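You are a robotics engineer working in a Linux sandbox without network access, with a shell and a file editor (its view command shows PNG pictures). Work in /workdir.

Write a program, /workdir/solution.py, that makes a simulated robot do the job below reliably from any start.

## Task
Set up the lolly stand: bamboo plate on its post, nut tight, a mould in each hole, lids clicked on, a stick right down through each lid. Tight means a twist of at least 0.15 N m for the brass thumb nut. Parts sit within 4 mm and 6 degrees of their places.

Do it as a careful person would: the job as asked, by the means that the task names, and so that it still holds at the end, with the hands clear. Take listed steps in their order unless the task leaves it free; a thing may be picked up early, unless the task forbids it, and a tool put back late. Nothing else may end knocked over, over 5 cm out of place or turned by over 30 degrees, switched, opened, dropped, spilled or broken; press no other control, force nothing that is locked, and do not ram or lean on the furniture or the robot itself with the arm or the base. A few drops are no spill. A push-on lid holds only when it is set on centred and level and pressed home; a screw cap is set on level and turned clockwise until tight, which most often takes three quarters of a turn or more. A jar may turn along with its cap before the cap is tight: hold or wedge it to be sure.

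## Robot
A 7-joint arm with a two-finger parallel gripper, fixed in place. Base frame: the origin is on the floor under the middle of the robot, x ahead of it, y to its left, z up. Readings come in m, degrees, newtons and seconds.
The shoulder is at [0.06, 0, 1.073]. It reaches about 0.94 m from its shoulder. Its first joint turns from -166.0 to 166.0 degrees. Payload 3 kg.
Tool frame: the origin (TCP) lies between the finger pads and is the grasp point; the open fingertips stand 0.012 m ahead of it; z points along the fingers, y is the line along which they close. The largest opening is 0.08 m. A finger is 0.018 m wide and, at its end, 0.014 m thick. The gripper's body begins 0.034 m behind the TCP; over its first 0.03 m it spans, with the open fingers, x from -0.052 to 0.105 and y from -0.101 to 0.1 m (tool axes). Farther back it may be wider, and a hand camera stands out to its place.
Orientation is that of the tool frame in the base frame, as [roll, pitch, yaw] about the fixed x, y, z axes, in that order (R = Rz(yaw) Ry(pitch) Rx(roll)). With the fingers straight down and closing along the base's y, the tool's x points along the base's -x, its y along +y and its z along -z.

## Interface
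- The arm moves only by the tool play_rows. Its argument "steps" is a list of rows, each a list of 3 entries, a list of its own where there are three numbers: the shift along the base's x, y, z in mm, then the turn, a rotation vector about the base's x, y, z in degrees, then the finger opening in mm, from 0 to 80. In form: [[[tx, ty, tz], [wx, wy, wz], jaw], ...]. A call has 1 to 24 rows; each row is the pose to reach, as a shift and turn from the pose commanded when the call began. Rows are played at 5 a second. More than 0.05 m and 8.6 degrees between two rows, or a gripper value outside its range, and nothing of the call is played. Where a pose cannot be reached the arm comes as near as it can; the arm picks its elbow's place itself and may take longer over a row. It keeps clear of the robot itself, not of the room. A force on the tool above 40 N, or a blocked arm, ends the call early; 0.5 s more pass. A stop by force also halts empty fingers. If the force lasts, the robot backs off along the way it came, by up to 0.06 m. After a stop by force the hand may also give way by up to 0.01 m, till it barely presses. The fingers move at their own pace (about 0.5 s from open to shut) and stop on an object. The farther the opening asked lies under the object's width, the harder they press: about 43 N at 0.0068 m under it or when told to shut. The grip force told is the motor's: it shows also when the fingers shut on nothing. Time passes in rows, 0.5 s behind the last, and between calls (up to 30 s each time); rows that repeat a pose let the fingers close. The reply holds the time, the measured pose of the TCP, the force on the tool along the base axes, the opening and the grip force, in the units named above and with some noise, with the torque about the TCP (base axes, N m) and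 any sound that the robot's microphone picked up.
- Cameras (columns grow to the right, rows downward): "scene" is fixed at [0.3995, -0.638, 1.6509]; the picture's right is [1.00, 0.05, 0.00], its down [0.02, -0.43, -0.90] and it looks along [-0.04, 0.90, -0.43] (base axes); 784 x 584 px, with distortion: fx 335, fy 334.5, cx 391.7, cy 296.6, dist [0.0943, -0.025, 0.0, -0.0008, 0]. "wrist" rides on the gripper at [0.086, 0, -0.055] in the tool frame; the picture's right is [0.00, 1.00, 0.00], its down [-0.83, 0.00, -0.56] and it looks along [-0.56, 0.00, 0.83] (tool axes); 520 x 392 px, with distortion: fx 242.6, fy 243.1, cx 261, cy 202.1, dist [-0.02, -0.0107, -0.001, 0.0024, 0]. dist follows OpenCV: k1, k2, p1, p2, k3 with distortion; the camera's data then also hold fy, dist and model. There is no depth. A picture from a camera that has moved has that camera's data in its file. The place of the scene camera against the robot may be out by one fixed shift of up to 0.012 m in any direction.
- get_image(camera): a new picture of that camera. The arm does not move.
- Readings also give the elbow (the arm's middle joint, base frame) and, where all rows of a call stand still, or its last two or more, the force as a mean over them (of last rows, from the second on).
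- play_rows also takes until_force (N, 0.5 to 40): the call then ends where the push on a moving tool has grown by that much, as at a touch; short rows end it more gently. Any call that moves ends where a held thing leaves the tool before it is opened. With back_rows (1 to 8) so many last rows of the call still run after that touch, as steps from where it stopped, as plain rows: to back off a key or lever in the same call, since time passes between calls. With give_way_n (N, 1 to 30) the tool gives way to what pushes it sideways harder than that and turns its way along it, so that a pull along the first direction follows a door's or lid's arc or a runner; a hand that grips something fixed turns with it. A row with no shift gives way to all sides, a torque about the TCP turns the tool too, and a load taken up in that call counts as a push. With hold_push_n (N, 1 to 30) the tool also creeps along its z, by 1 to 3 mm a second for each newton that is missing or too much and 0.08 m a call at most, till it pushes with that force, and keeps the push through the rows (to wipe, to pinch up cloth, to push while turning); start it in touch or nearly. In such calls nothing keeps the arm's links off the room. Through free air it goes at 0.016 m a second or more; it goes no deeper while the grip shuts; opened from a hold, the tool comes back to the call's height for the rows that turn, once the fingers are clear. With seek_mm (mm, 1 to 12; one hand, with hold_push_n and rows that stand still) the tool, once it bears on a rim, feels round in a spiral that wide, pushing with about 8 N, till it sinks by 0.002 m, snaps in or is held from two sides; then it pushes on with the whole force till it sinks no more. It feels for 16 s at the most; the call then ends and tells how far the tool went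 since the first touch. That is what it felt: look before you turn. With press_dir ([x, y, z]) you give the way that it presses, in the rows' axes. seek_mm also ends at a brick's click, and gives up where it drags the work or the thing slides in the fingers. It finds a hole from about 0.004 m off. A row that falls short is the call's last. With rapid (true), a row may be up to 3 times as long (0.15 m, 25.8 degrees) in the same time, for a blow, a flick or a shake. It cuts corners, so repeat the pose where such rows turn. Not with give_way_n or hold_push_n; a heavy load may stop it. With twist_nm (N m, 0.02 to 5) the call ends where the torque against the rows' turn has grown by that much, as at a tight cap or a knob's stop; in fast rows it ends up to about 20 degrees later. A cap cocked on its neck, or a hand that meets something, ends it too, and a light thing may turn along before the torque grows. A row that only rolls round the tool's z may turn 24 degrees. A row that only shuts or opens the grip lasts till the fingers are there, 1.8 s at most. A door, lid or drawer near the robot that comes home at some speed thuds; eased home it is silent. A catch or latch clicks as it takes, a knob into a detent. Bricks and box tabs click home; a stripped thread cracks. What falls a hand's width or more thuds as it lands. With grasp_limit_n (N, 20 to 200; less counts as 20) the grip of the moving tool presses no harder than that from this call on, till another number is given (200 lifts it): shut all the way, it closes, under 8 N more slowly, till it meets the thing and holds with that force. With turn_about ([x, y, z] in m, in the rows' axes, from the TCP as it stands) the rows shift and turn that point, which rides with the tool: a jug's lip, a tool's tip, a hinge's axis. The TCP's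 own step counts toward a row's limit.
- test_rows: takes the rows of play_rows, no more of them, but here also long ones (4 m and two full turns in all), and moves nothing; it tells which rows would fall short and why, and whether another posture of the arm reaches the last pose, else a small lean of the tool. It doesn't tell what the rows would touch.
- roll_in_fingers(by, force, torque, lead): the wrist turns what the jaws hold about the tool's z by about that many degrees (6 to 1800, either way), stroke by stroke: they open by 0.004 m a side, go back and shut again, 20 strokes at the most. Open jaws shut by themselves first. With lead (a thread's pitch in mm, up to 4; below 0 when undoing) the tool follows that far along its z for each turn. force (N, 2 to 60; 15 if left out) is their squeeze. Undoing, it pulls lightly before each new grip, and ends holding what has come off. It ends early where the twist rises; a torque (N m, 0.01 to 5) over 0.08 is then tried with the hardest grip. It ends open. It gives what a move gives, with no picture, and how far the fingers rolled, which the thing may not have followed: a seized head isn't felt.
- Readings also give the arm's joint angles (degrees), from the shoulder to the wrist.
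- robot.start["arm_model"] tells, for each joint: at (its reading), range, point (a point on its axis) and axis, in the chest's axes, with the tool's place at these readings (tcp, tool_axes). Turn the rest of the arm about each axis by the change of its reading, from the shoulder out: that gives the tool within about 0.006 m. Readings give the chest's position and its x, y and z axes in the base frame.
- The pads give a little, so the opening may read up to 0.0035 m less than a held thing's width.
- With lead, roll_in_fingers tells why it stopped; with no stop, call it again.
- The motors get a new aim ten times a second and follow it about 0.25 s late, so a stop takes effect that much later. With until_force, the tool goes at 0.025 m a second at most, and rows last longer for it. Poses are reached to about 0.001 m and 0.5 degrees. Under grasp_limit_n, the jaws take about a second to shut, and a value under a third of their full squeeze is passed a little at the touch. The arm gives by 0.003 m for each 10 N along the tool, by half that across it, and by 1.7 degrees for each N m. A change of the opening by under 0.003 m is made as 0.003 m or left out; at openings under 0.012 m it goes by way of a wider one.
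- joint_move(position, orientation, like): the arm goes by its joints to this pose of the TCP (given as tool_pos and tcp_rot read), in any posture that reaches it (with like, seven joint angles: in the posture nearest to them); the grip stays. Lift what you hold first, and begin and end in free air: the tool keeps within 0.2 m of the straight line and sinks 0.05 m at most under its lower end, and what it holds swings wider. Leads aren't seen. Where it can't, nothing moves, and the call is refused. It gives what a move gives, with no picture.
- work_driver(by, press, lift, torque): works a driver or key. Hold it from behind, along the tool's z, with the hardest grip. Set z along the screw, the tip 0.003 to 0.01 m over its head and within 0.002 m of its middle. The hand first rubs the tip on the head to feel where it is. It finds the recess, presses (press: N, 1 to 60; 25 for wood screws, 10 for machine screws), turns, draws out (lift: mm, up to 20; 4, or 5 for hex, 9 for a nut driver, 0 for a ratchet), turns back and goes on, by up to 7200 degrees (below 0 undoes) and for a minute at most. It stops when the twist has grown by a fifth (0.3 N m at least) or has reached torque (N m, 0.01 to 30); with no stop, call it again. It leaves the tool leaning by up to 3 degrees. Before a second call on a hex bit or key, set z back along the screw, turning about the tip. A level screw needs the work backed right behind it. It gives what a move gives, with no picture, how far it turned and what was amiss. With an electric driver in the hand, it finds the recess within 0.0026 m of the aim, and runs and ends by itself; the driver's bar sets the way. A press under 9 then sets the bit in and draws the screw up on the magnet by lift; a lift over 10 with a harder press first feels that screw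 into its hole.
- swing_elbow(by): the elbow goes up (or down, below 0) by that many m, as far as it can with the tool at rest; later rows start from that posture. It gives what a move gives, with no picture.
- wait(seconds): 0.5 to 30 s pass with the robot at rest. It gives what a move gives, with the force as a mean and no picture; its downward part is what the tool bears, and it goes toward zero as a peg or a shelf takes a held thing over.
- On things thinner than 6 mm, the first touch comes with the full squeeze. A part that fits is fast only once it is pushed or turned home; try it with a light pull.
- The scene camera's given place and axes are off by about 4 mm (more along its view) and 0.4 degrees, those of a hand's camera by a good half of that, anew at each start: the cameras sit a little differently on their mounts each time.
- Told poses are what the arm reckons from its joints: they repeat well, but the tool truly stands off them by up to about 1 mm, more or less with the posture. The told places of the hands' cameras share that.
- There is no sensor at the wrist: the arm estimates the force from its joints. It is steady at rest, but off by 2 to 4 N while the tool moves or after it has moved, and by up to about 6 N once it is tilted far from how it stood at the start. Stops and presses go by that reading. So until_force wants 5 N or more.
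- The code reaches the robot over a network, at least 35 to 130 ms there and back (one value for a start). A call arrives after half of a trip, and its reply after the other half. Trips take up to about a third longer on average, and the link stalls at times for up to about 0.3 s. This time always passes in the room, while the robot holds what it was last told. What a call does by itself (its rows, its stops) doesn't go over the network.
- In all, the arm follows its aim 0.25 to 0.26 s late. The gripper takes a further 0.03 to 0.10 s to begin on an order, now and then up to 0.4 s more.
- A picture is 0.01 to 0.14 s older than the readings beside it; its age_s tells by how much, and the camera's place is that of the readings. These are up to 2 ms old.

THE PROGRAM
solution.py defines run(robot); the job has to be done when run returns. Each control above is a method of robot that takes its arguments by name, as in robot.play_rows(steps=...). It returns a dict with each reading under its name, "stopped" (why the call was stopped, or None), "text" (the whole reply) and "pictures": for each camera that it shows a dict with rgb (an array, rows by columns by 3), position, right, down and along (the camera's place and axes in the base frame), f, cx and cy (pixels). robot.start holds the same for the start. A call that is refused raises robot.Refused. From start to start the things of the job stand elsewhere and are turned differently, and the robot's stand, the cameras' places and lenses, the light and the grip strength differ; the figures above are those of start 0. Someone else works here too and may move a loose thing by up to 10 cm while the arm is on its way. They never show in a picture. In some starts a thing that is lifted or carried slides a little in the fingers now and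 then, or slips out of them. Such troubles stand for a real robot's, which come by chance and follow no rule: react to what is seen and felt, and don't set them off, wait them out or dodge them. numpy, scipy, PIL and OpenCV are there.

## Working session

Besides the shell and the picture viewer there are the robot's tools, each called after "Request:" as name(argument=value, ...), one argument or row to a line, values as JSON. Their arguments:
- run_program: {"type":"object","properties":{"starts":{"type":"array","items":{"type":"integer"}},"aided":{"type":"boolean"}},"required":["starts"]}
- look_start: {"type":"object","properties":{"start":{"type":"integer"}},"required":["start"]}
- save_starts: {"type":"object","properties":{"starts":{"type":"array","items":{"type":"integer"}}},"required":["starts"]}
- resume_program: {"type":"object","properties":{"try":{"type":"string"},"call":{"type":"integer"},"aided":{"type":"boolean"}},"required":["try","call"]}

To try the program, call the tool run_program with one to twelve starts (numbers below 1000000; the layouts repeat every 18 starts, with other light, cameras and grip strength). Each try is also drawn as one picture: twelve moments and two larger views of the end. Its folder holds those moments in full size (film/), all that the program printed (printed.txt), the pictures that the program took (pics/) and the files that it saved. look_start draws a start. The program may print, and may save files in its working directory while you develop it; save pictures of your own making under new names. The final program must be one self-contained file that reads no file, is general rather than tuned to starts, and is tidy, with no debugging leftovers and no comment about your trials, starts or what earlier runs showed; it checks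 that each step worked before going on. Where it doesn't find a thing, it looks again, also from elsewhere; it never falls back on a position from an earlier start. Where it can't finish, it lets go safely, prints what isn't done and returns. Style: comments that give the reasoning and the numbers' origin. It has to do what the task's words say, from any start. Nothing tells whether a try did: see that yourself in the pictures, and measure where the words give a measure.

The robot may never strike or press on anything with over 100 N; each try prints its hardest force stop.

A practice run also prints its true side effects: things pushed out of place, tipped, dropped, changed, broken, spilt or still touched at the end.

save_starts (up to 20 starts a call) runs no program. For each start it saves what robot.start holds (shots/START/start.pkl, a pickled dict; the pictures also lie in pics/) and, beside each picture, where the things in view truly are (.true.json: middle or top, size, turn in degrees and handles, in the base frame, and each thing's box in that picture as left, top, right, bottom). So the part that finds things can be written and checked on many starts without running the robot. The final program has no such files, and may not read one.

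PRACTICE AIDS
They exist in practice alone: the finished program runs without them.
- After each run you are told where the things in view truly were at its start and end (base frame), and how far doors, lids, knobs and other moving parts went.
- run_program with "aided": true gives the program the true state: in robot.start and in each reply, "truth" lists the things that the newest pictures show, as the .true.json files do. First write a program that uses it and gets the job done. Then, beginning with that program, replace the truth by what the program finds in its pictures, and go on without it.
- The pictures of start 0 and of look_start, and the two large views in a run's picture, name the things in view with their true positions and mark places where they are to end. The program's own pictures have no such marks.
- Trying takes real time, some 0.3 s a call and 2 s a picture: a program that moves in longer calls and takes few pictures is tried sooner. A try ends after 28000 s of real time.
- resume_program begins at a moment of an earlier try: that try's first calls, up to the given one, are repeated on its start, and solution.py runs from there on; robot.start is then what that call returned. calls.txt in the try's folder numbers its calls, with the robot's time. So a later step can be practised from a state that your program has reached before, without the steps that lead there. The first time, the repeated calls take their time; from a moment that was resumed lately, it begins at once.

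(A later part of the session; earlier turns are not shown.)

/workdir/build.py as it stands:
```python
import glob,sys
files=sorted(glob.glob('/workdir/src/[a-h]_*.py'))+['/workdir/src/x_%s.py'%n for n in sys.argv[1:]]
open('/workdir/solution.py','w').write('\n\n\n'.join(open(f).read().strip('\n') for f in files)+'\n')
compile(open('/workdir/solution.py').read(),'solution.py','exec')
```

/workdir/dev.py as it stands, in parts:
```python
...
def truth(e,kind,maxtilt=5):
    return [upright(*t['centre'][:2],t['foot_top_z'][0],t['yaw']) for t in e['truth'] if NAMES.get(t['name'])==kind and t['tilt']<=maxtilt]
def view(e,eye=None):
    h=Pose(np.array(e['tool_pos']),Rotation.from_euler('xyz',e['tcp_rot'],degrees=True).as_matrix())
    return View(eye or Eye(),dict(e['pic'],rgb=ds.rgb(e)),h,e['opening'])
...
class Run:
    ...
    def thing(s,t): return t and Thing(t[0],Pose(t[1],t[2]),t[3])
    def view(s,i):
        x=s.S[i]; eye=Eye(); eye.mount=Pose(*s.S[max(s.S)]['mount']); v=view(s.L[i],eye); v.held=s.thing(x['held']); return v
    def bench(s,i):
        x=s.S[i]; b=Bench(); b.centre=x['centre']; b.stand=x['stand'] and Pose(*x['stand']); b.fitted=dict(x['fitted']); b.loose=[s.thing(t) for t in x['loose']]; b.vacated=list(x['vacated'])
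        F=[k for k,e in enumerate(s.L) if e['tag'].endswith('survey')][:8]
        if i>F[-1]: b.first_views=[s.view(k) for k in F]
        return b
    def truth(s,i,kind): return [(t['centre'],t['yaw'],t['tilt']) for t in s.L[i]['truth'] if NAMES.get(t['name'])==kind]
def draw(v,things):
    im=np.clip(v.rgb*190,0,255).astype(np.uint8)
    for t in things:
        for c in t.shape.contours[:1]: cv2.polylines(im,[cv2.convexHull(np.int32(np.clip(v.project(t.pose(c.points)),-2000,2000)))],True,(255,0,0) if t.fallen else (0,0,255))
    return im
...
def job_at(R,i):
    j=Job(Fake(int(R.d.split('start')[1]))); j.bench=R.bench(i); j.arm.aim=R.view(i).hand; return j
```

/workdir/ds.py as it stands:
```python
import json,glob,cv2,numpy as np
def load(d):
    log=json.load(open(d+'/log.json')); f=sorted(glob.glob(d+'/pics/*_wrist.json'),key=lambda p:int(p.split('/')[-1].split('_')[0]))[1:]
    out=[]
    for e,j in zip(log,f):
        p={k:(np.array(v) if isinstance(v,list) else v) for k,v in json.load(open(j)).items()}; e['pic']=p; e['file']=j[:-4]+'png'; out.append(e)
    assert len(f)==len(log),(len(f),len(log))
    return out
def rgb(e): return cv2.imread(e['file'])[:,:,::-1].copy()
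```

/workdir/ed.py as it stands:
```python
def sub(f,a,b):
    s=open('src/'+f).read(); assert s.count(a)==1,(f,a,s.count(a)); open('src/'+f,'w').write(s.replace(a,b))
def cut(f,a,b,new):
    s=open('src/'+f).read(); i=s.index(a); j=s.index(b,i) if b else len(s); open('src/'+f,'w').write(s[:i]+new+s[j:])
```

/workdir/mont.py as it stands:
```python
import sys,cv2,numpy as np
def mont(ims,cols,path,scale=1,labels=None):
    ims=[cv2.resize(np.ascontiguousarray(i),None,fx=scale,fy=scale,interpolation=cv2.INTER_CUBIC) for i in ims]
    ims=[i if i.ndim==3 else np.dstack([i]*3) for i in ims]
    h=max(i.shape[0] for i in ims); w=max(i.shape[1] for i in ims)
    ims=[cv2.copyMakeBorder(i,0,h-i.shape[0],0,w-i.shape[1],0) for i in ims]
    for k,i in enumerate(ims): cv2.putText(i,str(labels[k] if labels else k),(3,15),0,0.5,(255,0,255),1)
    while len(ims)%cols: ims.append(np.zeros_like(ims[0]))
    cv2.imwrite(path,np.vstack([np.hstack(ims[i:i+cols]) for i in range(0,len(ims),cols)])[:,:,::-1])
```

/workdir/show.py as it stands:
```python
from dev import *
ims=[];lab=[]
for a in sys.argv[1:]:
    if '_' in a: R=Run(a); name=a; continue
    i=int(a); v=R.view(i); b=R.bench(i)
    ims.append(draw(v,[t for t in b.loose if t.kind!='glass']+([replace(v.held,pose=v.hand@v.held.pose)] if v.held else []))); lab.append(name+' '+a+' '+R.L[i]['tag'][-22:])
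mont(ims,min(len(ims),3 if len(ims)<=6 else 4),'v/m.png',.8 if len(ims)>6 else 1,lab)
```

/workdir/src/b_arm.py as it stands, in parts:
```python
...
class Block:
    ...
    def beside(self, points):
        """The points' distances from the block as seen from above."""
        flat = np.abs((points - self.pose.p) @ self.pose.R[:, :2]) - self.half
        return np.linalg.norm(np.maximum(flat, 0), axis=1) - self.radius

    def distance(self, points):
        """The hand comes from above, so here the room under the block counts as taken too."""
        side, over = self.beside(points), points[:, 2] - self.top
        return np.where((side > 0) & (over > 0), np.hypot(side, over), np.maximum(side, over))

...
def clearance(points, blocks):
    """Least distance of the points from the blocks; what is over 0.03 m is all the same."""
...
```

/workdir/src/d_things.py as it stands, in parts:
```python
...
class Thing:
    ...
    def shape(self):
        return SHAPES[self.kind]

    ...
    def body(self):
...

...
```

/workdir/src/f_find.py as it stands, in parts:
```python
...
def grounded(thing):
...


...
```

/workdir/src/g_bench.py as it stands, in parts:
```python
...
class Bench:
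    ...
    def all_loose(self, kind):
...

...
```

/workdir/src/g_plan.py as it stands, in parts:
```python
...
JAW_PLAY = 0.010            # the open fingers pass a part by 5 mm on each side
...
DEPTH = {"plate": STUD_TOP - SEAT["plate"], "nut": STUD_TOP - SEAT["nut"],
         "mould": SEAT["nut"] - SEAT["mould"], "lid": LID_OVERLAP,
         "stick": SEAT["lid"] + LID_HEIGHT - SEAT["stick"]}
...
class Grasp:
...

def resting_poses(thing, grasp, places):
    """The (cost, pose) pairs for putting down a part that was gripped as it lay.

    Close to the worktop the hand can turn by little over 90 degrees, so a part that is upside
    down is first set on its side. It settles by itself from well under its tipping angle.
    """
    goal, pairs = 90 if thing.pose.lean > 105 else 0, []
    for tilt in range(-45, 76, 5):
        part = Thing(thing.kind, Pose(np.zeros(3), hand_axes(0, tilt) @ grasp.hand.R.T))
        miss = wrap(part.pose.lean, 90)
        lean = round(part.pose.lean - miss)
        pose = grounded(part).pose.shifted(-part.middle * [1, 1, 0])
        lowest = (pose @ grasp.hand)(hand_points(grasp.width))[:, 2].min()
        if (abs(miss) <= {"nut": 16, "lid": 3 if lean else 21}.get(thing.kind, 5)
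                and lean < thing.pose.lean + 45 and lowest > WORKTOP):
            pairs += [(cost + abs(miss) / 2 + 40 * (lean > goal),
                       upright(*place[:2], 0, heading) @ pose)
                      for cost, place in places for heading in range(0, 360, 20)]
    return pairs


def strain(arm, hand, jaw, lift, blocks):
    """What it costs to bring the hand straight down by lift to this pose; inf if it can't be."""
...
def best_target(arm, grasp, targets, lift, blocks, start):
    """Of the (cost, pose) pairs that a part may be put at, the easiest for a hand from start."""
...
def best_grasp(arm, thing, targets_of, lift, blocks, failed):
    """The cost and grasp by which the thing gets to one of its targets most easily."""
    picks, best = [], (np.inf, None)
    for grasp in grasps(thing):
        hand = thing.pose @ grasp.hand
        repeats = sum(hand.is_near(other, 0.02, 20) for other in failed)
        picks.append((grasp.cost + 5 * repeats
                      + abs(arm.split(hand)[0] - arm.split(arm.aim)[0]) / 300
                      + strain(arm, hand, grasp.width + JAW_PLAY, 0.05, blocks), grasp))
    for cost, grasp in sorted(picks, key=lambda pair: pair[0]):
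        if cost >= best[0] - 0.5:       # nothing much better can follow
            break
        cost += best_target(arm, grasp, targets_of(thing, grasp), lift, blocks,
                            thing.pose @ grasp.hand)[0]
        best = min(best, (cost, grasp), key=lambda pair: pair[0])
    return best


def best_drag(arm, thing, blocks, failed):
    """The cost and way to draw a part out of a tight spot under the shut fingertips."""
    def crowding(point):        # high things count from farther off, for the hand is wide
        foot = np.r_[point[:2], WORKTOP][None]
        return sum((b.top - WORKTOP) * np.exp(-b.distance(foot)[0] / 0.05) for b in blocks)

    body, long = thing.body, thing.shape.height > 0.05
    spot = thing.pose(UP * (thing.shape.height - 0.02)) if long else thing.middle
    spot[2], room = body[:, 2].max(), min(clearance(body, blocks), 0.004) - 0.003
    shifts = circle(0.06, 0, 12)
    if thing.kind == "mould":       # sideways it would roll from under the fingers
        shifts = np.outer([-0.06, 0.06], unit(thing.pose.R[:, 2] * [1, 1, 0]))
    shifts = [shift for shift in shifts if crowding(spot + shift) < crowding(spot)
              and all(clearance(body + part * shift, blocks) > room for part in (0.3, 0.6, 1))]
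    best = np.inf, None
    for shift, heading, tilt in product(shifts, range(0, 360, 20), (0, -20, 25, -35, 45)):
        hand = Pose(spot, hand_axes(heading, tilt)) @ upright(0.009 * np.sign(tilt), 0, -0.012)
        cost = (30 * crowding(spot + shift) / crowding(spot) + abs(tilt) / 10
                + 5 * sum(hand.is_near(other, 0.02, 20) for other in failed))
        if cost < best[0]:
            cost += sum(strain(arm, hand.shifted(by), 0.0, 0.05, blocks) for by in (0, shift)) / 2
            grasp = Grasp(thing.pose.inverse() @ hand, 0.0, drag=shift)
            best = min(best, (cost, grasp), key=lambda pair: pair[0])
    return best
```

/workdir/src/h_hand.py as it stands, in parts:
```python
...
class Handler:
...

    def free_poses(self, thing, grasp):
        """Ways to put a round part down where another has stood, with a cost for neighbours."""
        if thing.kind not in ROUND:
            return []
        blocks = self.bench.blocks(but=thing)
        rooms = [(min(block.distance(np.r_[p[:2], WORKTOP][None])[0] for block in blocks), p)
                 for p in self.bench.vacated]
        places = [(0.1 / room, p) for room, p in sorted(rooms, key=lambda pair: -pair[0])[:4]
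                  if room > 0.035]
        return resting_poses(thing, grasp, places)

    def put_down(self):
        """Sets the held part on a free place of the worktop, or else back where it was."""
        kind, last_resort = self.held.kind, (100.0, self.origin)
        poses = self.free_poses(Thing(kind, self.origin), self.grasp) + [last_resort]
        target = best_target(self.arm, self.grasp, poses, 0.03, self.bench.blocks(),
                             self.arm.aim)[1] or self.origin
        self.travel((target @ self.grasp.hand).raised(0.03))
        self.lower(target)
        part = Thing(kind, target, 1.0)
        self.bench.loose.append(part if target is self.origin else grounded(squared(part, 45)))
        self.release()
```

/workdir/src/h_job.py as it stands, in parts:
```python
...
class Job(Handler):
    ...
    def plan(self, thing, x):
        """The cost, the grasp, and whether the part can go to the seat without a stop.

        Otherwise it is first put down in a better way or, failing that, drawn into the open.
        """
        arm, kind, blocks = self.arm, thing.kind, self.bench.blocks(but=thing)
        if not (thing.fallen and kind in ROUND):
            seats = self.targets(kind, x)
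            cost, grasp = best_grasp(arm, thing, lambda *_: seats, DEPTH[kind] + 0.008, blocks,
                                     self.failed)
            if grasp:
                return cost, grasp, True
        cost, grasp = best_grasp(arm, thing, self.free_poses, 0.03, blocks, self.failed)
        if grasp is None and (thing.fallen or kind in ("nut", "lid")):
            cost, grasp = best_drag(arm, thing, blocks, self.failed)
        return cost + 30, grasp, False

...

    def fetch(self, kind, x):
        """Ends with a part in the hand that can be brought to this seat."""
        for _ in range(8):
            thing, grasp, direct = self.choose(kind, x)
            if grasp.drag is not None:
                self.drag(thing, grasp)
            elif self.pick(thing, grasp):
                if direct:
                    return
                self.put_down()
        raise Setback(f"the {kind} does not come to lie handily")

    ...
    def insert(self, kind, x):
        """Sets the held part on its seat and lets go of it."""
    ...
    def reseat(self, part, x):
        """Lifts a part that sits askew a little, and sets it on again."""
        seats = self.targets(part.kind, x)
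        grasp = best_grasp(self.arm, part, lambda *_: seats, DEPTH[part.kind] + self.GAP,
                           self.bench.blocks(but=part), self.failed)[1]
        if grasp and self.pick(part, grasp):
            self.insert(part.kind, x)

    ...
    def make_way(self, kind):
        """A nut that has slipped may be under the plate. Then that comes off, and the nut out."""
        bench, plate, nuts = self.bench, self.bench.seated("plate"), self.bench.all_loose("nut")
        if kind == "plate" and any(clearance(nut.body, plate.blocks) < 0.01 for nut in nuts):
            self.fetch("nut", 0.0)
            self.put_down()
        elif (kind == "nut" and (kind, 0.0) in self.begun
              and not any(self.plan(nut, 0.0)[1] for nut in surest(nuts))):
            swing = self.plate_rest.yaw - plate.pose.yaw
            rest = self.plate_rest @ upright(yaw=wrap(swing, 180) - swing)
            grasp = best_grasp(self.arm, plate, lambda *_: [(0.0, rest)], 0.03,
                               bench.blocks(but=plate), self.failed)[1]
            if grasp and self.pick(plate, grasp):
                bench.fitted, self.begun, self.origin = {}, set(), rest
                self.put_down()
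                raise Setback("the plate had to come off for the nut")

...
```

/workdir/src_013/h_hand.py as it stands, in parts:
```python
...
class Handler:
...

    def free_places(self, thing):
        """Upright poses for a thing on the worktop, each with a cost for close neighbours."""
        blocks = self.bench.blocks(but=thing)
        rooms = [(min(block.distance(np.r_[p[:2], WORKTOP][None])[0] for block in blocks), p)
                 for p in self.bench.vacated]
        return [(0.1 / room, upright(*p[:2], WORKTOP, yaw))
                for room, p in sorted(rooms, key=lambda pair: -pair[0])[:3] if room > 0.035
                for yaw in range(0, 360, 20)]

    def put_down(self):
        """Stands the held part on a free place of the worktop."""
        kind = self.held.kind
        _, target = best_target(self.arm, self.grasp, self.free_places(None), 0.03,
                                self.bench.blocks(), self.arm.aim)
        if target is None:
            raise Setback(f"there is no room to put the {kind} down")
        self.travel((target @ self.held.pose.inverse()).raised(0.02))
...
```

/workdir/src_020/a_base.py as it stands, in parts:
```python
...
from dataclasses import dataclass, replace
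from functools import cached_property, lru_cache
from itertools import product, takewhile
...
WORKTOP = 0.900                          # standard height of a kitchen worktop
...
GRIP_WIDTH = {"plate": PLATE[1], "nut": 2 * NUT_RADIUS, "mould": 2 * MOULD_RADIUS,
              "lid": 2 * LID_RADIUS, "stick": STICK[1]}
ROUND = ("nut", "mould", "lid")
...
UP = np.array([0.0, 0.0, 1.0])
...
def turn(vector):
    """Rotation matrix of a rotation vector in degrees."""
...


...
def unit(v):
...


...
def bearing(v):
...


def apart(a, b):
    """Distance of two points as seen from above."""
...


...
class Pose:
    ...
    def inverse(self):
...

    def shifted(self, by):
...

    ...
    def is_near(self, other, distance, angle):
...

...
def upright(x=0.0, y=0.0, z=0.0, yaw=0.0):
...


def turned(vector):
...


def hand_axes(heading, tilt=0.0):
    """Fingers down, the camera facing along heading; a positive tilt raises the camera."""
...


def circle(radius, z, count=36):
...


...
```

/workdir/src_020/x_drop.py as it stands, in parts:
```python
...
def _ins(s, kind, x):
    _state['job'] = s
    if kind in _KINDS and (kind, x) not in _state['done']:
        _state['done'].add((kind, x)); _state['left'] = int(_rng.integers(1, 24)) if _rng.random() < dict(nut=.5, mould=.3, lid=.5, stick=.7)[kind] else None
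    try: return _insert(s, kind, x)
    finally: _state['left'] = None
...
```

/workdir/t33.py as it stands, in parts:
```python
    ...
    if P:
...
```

```bash
cd /workdir && sed -i "s/\[0\]))\[1:\]/[0]))[-len(log):]/" ds.py && OMP_NUM_THREADS=1 python t33.py | head -30;  OMP_NUM_THREADS=1 python show.py 028_25 38 57 62
```

```text
90.0 [0.19 0.61 0.91] [array([0.25, 0.43, 0.9 ]), array([0.19, 0.61, 0.91])]
113.0 [-22.  38.   0.] pick inf True 18 reach 15 best 2.8
112.0 [-22.  43.   0.] pick inf True 36 reach 30 best 0.0
111.0 [-23.  48.   0.] pick inf True 54 reach 45 best 0.0
110.0 [-23.  52.   0.] pick inf True 72 reach 60 best 0.0
108.0 [-24.  57.   0.] pick inf True 90 reach 75 best 0.0
116.0 [-11.  40.   0.] pick inf True 18 reach 15 best 3.9
116.0 [-11.  45.   0.] pick inf True 36 reach 30 best 0.1
115.0 [-11.  49.   0.] pick inf True 54 reach 45 best 0.2
115.0 [-12.  54.   0.] pick inf True 72 reach 60 best 0.6
114.0 [-12.  59.   0.] pick inf True 90 reach 75 best 0.6
120.0 [ 0. 40.  0.] pick inf True 18 reach 15 best 5.1
120.0 [ 0. 45.  0.] pick inf True 36 reach 30 best 0.9
120.0 [-0. 50.  0.] pick inf True 54 reach 45 best 0.8
120.0 [-0. 55.  0.] pick inf True 72 reach 60 best 0.7
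120.0 [ 0. 60.  0.] pick inf False 90 reach 75 best 1.0
124.0 [11. 40.  0.] pick inf True 18 reach 15 best 2.9
124.0 [11. 45.  0.] pick inf True 36 reach 30 best 0.1
125.0 [11. 49.  0.] pick inf True 54 reach 45 best 0.3
125.0 [12. 54.  0.] pick inf False 72 reach 60 best 0.8
126.0 [12. 59.  0.] pick inf False 90 reach 75 best 0.6
127.0 [22. 38.  0.] pick inf True 18 reach 15 best 0.4
128.0 [22. 43.  0.] pick inf False 36 reach 30 best 0.2
129.0 [23. 48.  0.] pick inf False 54 reach 45 best 0.0
130.0 [23. 52.  0.] pick inf False 72 reach 60 best 0.0
132.0 [24. 57.  0.] pick inf False 90 reach 75 best 0.0
288.0 [ 24. -57.   0.] pick inf False 126 reach 107 best 1.8
290.0 [ 23. -52.   0.] pick inf False 126 reach 105 best 1.7
291.0 [ 23. -48.   0.] pick inf False 108 reach 90 best 1.7
292.0 [ 22. -43.   0.] pick inf False 90 reach 74 best 1.7
```

View /workdir/v/m.png

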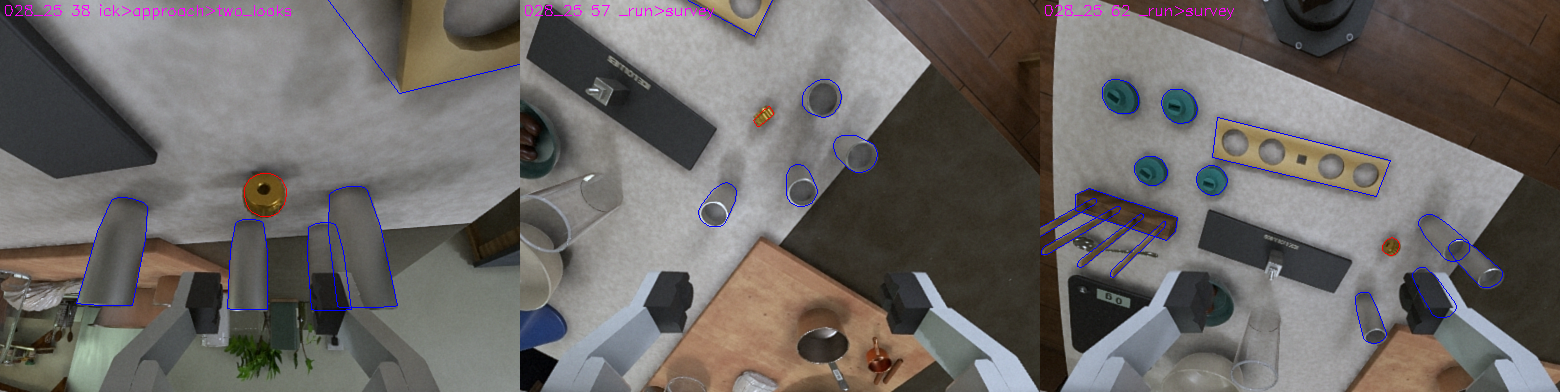

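```bash
cd /workdir && cat > /tmp/e.py <<'EOF'
import sys; sys.path.insert(0,'/workdir')
from ed import *
cut('h_hand.py','''    def free_poses(self''','''    def put_down(''','''    def free_places(self, thing):
        """Where a round part may be put down: the roomiest places at which others have stood.

        Each pose comes with its cost, and with that of a later grip on a part that lies along it.
        """
        blocks, places = self.bench.blocks(but=thing), []
        rooms = [(min(block.beside(p[None])[0] for block in blocks), p) for p in self.bench.vacated]
        rooms = sorted(rooms, key=lambda pair: -pair[0])[:4]
        for (room, p), heading in product(rooms, range(0, 360, 20)):
            if thing.kind in ROUND and room > 0.035:
                hand = Pose(np.r_[p[:2], WORKTOP + 0.02], hand_axes(heading, 50))
                later = strain(self.arm, hand, GRIP_WIDTH[thing.kind] + JAW_PLAY, 0.05, blocks)
                places.append((upright(*p[:2], 0, heading), 0.1 / room, min(later, 20)))
        return places

''')
sub('h_hand.py','''        kind, last_resort = self.held.kind, (100.0, self.origin)
        poses = self.free_poses(Thing(kind, self.origin), self.grasp) + [last_resort]
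''','''        part, last_resort = Thing(self.held.kind, self.origin, 1.0), (100.0, self.origin)
        poses = resting_poses(self.free_places(part), part, self.grasp) + [last_resort]
''')
sub('h_hand.py','''        part = Thing(kind, target, 1.0)
''','''        part = replace(part, pose=target)
''')
sub('g_plan.py','def resting_poses(thing, grasp, places):','def resting_poses(places, thing, grasp):')
sub('g_plan.py','''        pose = grounded(part).pose.shifted(-part.middle * [1, 1, 0])
''','''        pose = grounded(part).pose.shifted(-part.middle * [1, 1, 0])
        pose = upright(yaw=-bearing(pose.R[:, 2])) @ pose
''')
sub('g_plan.py','''            pairs += [(cost + abs(miss) / 2 + 40 * (lean > goal),
                       upright(*place[:2], 0, heading) @ pose)
                      for cost, place in places for heading in range(0, 360, 20)]
''','''            pairs += [(cost + abs(miss) / 2 + 40 * (lean > goal) + later * (lean == 90),
                       place @ pose) for place, cost, later in places]
''')
sub('h_job.py','''        cost, grasp = best_grasp(arm, thing, self.free_poses, 0.03, blocks, self.failed)
''','''        rests = partial(resting_poses, self.free_places(thing), thing)
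        cost, grasp = best_grasp(arm, thing, rests, 0.03, blocks, self.failed)
''')
sub('h_job.py','lambda *_: seats, DEPTH[kind] + 0.008','lambda _: seats, DEPTH[kind] + 0.008')
sub('h_job.py','lambda *_: seats, DEPTH[part.kind]','lambda _: seats, DEPTH[part.kind]')
sub('h_job.py','lambda *_: [(0.0, rest)]','lambda _: [(0.0, rest)]')
sub('g_plan.py','''        cost += best_target(arm, grasp, targets_of(thing, grasp), lift, blocks,
                            thing.pose @ grasp.hand)[0]''','''        cost += best_target(arm, grasp, targets_of(grasp), lift, blocks, thing.pose @ grasp.hand)[0]''')
sub('a_base.py','import cached_property, lru_cache','import cached_property, lru_cache, partial')
sub('h_job.py','''    def fetch(self, kind, x):
        """Ends with a part in the hand that can be brought to this seat."""''','''    def fetch(self, kind, x, anyhow=False):
        """Ends with a part in the hand, held so that it can go to this seat unless anyhow is set."""''')
sub('h_job.py','''                if direct:
''','''                if direct or anyhow:
''')
sub('h_job.py','self.fetch("nut", 0.0)','self.fetch("nut", 0.0, anyhow=True)')
EOF
python /tmp/e.py; python build.py log; grep -c "no loose mould" runs/01[3-8]*/out.txt | grep -v ":0"; cat t25.py
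```

```text
runs/014_start0/out.txt:16
runs/014_start7/out.txt:6
runs/014_start8/out.txt:4
runs/017_start1/out.txt:20
runs/017_start9/out.txt:10
from dev import *
import time
cv2.setNumThreads(1)
for d in sys.argv[1:]:
    R=Run(d); S=[i for i,e in enumerate(R.L) if e['tag'].endswith('survey')]
    for j in range(int(os.environ.get("FROM",0))*8,len(S),8*int(os.environ.get("STEP",1))):
        I=S[j:j+8]
        if len(I)<8: continue
        V=[R.view(i) for i in I]; J=job_at(R,I[0]); b=J.bench
        t=time.time()
        try: b.update(V,V[-1].held)
        except Setback as e: print(e)
        o=[]; need,x=(b.missing or [('stick',0.093)])[0]
        for th in b.loose:
            if th.kind=='glass': continue
            T=[y for i in I for y in R.truth(i,th.kind)]
            y=min(T,key=lambda y:np.linalg.norm(y[0]-th.middle)) if T else None
            e=1000*np.linalg.norm(y[0]-th.middle) if y else 0
            if th.astray or e>3.5: o.append('%s%s %.2f e%.0f%s'%(th.kind[:3],'F%.0f@%.0f'%(th.pose.lean,1000*th.elevation) if th.astray else '',th.support,e,' t%.0f'%y[2] if y and y[2] else ''))
        t1=time.time()
        try:
            th,g,direct=J.choose(need,x); c='%s%.0f %s'%(th.kind[:3],th.pose.lean,'direct' if direct else 'MOVE' if g.drag is None else 'DRAG')
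        except (Setback,KeyError) as e: c='NONE'
        print(d,I[0],need,'%.0f+%.0fs'%(t1-t,time.time()-t1),''.join(t.kind[0] for t in b.loose),'|'.join(o),'->',c,flush=True)
```

```bash
cd /workdir && export OMP_NUM_THREADS=1; (STEP=2 timeout 560 python t25.py 017_9 017_1 > o0.txt 2>&1 &) ; STEP=2 timeout 560 python t25.py 028_25 017_12 017_5 > o1.txt 2>&1; cat o0.txt o1.txt | cut -c1-150
```

```text
017_9 6 plate 12+0s prllllnmmmmssssgggg  -> pla0 direct
017_9 66 mould 21+1s rllllmmmssssggg  -> mou0 direct
017_9 105 mould 19+0s rllllmssssggg mouF2@9 0.84 e1 -> mou2 direct
017_9 127 mould 21+0s rllllssssgggg  -> NONE
017_9 147 mould 18+0s rllllssssggg  -> NONE
017_9 182 mould 19+0s rlllssssgg  -> NONE
017_9 232 mould 25+0s rllssssgggg  -> NONE
017_9 264 mould 23+0s rlssssggg sti 0.14 e32 t1 -> NONE
017_9 290 mould 20+0s rlsssgggg  -> NONE
017_9 314 mould 23+0s rlssssgggg sti 0.09 e68 t1|sti 0.09 e42 t1 -> NONE
017_1 6 plate 12+0s prllllnmmmmssssgggg  -> pla0 direct
017_1 40 nut 14+0s rllllnmmmmssssggg  -> nut0 direct
017_1 95 mould 22+2s rllllmmssssgggg mouF90@0 0.69 e14 t90 -> mou90 MOVE
017_1 131 mould 23+1s rllllmssssgggg mouF90@0 0.64 e0 t90 -> NONE
017_1 151 mould 20+1s rllllmssssggg mouF90@0 0.70 e1 t90 -> NONE
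017_1 171 mould 19+1s rllllmssssgggg mouF90@0 0.64 e1 t90 -> NONE
017_1 191 mould 23+0s rllllmssssgggg mouF90@0 0.64 e0 t90 -> NONE
017_1 214 mould 20+1s rllllmssssgggg mouF90@0 0.73 e1 t90 -> NONE
017_1 251 mould 18+1s rllmssssgggg mouF90@0 0.57 e9 t90 -> NONE
017_1 273 mould 20+0s rlllmsssgggg mouF90@0 0.65 e1 t90|sti 0.30 e6 t8 -> NONE
017_1 299 mould 21+0s rlllmssssggg mouF90@0 0.74 e1 t90|sti 0.40 e14 t8|sti 0.22 e28 -> NONE
028_25 1 nut 8+0s rllllmmmmssssgggg  -> NONE
028_25 23 plate 22+0s prllllnmmmmssssggg nutF150@1 0.94 e1 t148 -> pla0 direct
028_25 96 mould 20+1s rllllmmmssssgggg  -> mou0 direct
017_12 6 plate 11+0s prllllnmmmmssssggg  -> pla0 direct
017_12 31 plate 15+0s rllllnmmmmssssggg sti 0.46 e6 t1 -> NONE
017_12 71 nut 15+1s rllllnmmmmssssgggg nutF180@0 0.88 e2 t180 -> nut180 MOVE
017_12 121 mould 30+3s rllllmmmmssssgg mouF97@-2 0.82 e2 t96 -> mou97 MOVE
017_12 158 mould 23+3s rllllmmmmssssggg mouF90@0 0.86 e1 t90|mouF91@5 0.56 e534|sti 0.51 e8 t1 -> mou90 MOVE
017_12 192 mould 25+6s rllllmmssssggg mouF92@3 0.60 e10 t90 -> mou0 direct
017_12 239 lid 39+3s rllllssssggg  -> lid0 direct
017_12 265 lid 37+2s rlllssssgggg sti 0.43 e6 t2 -> lid0 direct
017_12 301 mould 16+3s rllmmssssgggg mouF12@10 0.87 e2 t12|mouF99@-2 0.66 e10 t86 -> mou12 MOVE
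017_12 324 mould 22+4s rllmmmssssggg mouF14@10 0.81 e3 t12|mouF90@0 0.79 e59|mouF90@0 0.70 e3 t86 -> mou14 MOVE
017_12 352 lid 34+1s rllssssgggg sti 0.28 e14 t8 -> lid0 direct
017_12 388 lid 38+1s rllssssggg lidF8@78 0.52 e1 t13 -> lid0 direct
017_12 428 lid 40+1s rllsssgggg lidF10@77 0.77 e1 t13 -> lid10 MOVE
017_12 453 lid 41+1s rllsssggg lidF10@78 0.75 e1 t13|sti 0.28 e5 t8 -> lid10 MOVE
017_5 6 plate 11+0s prllllnmmmmssssgggg  -> pla0 direct
017_5 53 nut 15+3s rllllnmmmmssssggg  -> nut0 direct
017_5 103 mould 19+1s rllllmmmssssgggg  -> mou0 direct
017_5 148 mould 21+4s rllllmssssggg mouF90@0 0.86 e2 t90 -> mou90 MOVE
017_5 176 mould 6+0s rllllssssgggg  -> NONE
```

```bash
cd /workdir && export OMP_NUM_THREADS=1; cat > t34.py <<'EOF'
from dev import *
R=Run('017_1'); I=list(range(131,139)); V=[R.view(i) for i in I]; J=job_at(R,140); b=J.bench
print('stand',b.stand.p,b.stand.yaw,b.fitted.keys()); print([(t.kind,t.middle,round(t.support,2)) for t in b.loose if t.kind in('glass','mould')], R.truth(133,'glass'))
m=b.all_loose('mould')[0]; print(m.pose.p,m.top)
R2=Run('017_9'); print([t for i in range(127,135) for t in R2.truth(i,'mould') if abs(t[0][2]-.949)>.001][:1])
mont([draw(v,[t for t in b.loose if t.kind in('glass','mould')]) for v in V[3:6]],3,'v/m.png',1,['a','b','c'])
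EOF
python t34.py
```

```text
stand [0.32 0.56 0.9 ] 135.4314713109456 dict_keys([('plate', 0.0), ('nut', 0.0), ('mould', -0.093), ('mould', -0.042)])
[('mould', array([0.43, 0.74, 0.92]), np.float64(0.64)), ('glass', array([0.45, 0.67, 0.95]), np.float64(0.89)), ('glass', array([0.16, 0.97, 0.95]), np.float64(0.56)), ('glass', array([0.18, 0.29, 0.95]), np.float64(0.54)), ('glass', array([0.33, 0.99, 0.95]), np.float64(0.52))] []
[0.39 0.72 0.92] [0.46 0.76 0.92]
[([-0.04, 0.331, 0.017], -56.0, 90)]
```

View /workdir/v/m.png

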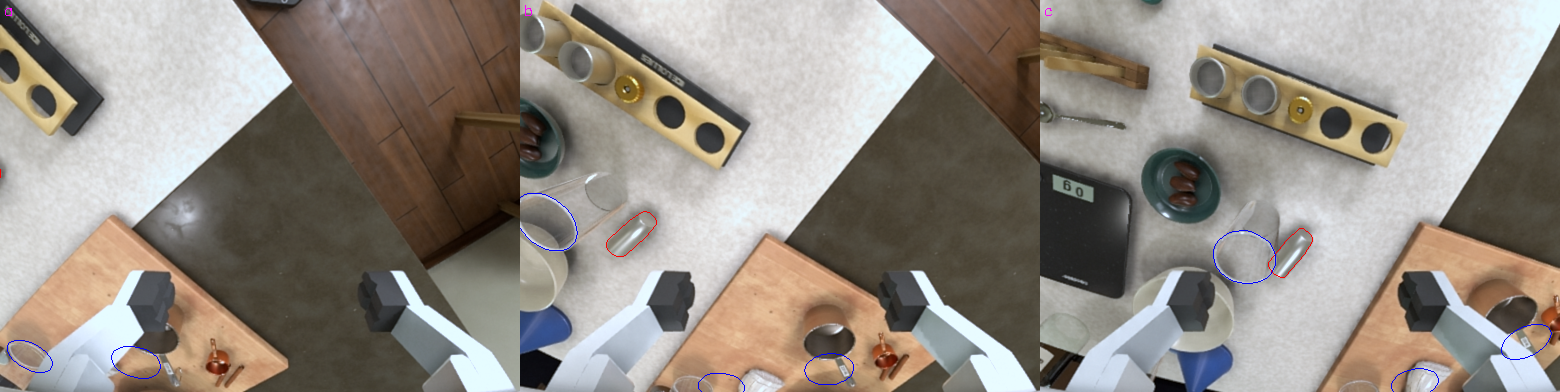

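```bash
cd /workdir && export OMP_NUM_THREADS=1; cat > t34.py <<'EOF'
from dev import *
R=Run('017_1'); J=job_at(R,140); b=J.bench; m=b.all_loose('mould')[0]; arm=J.arm; blocks=b.blocks(but=m)
print(arm.shoulder, apart(m.middle,arm.shoulder))
for z in (.058,.03):
    spot=m.pose(UP*z); spot[2]=m.body[:,2].max(); out=[]
    for h,t,bank in product(range(0,360,10),range(-40,51,10),(0,-15,15,-25,25)):
        hand=Pose(spot,hand_axes(h,t)@turn([bank,0,0]))@upright(.009*np.sign(t),0,-.012)
        s=strain(arm,hand,0.0,.05,blocks)
        if s<np.inf: out.append((round(s,1),h,t,bank))
    print(z,len(out),[tuple(map(float,o)) for o in sorted(out)[:6]],[tuple(map(float,o)) for o in sorted(out) if o[3]==0][:4])
EOF
python t34.py
```

```text
[ 0.06 -0.    1.07] 0.8297827957836316
0.058 1 [(12.5, 140.0, 40.0, 25.0)] []
0.03 22 [(0.1, 160.0, 50.0, 15.0), (0.6, 150.0, 50.0, 25.0), (1.3, 160.0, 50.0, 25.0), (2.0, 140.0, 40.0, 25.0), (2.1, 180.0, 50.0, 0.0), (2.2, 160.0, 40.0, 15.0)] [(2.1, 180.0, 50.0, 0.0), (4.7, 170.0, 50.0, 0.0)]
```

```bash
cd /workdir && export OMP_NUM_THREADS=1; cat > /tmp/e.py <<'EOF'
import sys; sys.path.insert(0,'/workdir')
from ed import *
cut('g_plan.py','''    body, long = thing.body,''',None,'''    body, length = thing.body, thing.shape.height
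    room, shifts = min(clearance(body, blocks), 0.004) - 0.003, circle(0.06, 0, 12)
    if thing.kind == "mould":       # sideways it would roll from under the fingers
        shifts = np.outer([-0.06, 0.06], unit(thing.pose.R[:, 2] * [1, 1, 0]))
    spots = [np.r_[thing.pose(UP * z)[:2], body[:, 2].max()]    # a mould tapers over 27 mm
             for z in ((0.03, length - 0.02) if length > 0.05 else (length / 2,))]
    ways = [(crowding(thing.middle + shift) / crowding(thing.middle), shift) for shift in shifts
            if all(clearance(body + part * shift, blocks) > room for part in (0.3, 0.6, 1))]
    best = np.inf, None
    for tilt, bank, heading, spot in product((0, -20, 25, -35, 40, 50), (0, -15, 15),
                                             range(0, 360, 20), spots):
        hand = (Pose(spot, hand_axes(heading, tilt)) @ turned([bank, 0, 0])
                @ upright(0.009 * np.sign(tilt), 0, -0.012))
        cost = (abs(tilt) / 10 + abs(bank) / 3 + strain(arm, hand, 0.0, 0.05, blocks) / 2
                + 5 * sum(hand.is_near(other, 0.02, 20) for other in failed))
        for share, shift in ways:
            total = cost + 30 * share - 1000 * np.dot(spot - thing.middle, shift)   # pull, not push
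            if share < 1 and total < best[0]:
                total += strain(arm, hand.shifted(shift), 0.0, 0.05, blocks) / 2
                grasp = Grasp(thing.pose.inverse() @ hand, 0.0, drag=shift)
                best = min(best, (total, grasp), key=lambda pair: pair[0])
    return best
''')
sub('x_drop.py','integers(1, 24)','integers(2, 50)')
EOF
python /tmp/e.py; python build.py log drop; FROM=6 STEP=5 timeout 200 python t25.py 017_1 | cut -c1-150;  FROM=1 STEP=9 timeout 200 python t25.py 028_25 | cut -c1-150
```

```text
017_1 131 mould 21+1s rllllmssssgggg mouF90@0 0.64 e0 t90 -> NONE
017_1 181 mould 20+1s rllllmssssggg mouF90@0 0.72 e1 t90 -> NONE
017_1 251 mould 16+1s rllmssssgggg mouF90@0 0.57 e9 t90 -> mou90 DRAG
017_1 320 mould 20+1s rlllmsssgggg mouF90@0 0.64 e1 t90|sti 0.19 e30 -> NONE
028_25 13 plate 20+0s prllllnmmmmssssgg nutF174@9 0.91 e1 t180 -> pla0 direct
```

```bash
cd /workdir && export OMP_NUM_THREADS=1; cat > t34.py <<'EOF'
from dev import *
R=Run('017_1'); J=job_at(R,140); b=J.bench; m=b.all_loose('mould')[0]; arm=J.arm; blocks=b.blocks(but=m)
def crowding(point):
    foot = np.r_[point[:2], WORKTOP][None]
    return sum((b.top - WORKTOP) * np.exp(-b.distance(foot)[0] / 0.05) for b in blocks)
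spot=m.pose(UP*.03); spot[2]=m.body[:,2].max()
for d in (-.1,-.06,-.04,0,.06):
    s=d*m.pose.R[:,2]; out=[]
    for h,t,bank in product(range(0,360,20),(0, -20, 25, -35, 40, 50),(0,-15,15)):
        hand=Pose(spot,hand_axes(h,t)@turn([bank,0,0]))@upright(.009*np.sign(t),0,-.012)
        if strain(arm,hand,0.0,.05,blocks)<np.inf: out.append((h,t,bank,float(round(strain(arm,hand.shifted(s),0.0,.05,blocks),1))))
    print(d,round(crowding(m.middle+s),4),round(clearance(m.body+s,blocks),3),out)
EOF
python t34.py
```

```text
-0.1 0.0604 0.03 [(160, 40, 15, inf), (160, 50, 15, inf), (180, 50, 0, inf)]
-0.06 0.0627 0.018 [(160, 40, 15, inf), (160, 50, 15, inf), (180, 50, 0, 4.4)]
-0.04 0.0656 0.019 [(160, 40, 15, 8.7), (160, 50, 15, inf), (180, 50, 0, 0.8)]
0 0.0618 0.018 [(160, 40, 15, 2.2), (160, 50, 15, 0.1), (180, 50, 0, 2.1)]
0.06 0.0328 0.03 [(160, 40, 15, inf), (160, 50, 15, inf), (180, 50, 0, inf)]
```

```bash
cd /workdir && export OMP_NUM_THREADS=1; cat > /tmp/e.py <<'EOF'
import sys; sys.path.insert(0,'/workdir')
from ed import *
cut('g_plan.py','''    def crowding(point):''','''    body, length =''','''    def crowding(point):        # the wide hand is hindered by high things, and far out by its reach
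        near = sum((b.top - WORKTOP) * np.exp(-b.beside(point[None])[0] / 0.05) for b in blocks)
        return near + max(0, apart(point, arm.shoulder) - arm.stretch) / 4

''')
EOF
python /tmp/e.py; python build.py log drop; FROM=6 STEP=5 timeout 200 python t25.py 017_1 | cut -c1-100
```

```text
017_1 131 mould 21+1s rllllmssssgggg mouF90@0 0.64 e0 t90 -> mou90 DRAG
017_1 181 mould 20+1s rllllmssssggg mouF90@0 0.72 e1 t90 -> mou90 DRAG
017_1 251 mould 17+1s rllmssssgggg mouF90@0 0.57 e9 t90 -> mou90 DRAG
017_1 320 mould 20+1s rlllmsssgggg mouF90@0 0.64 e1 t90|sti 0.19 e30 -> mou90 DRAG
```

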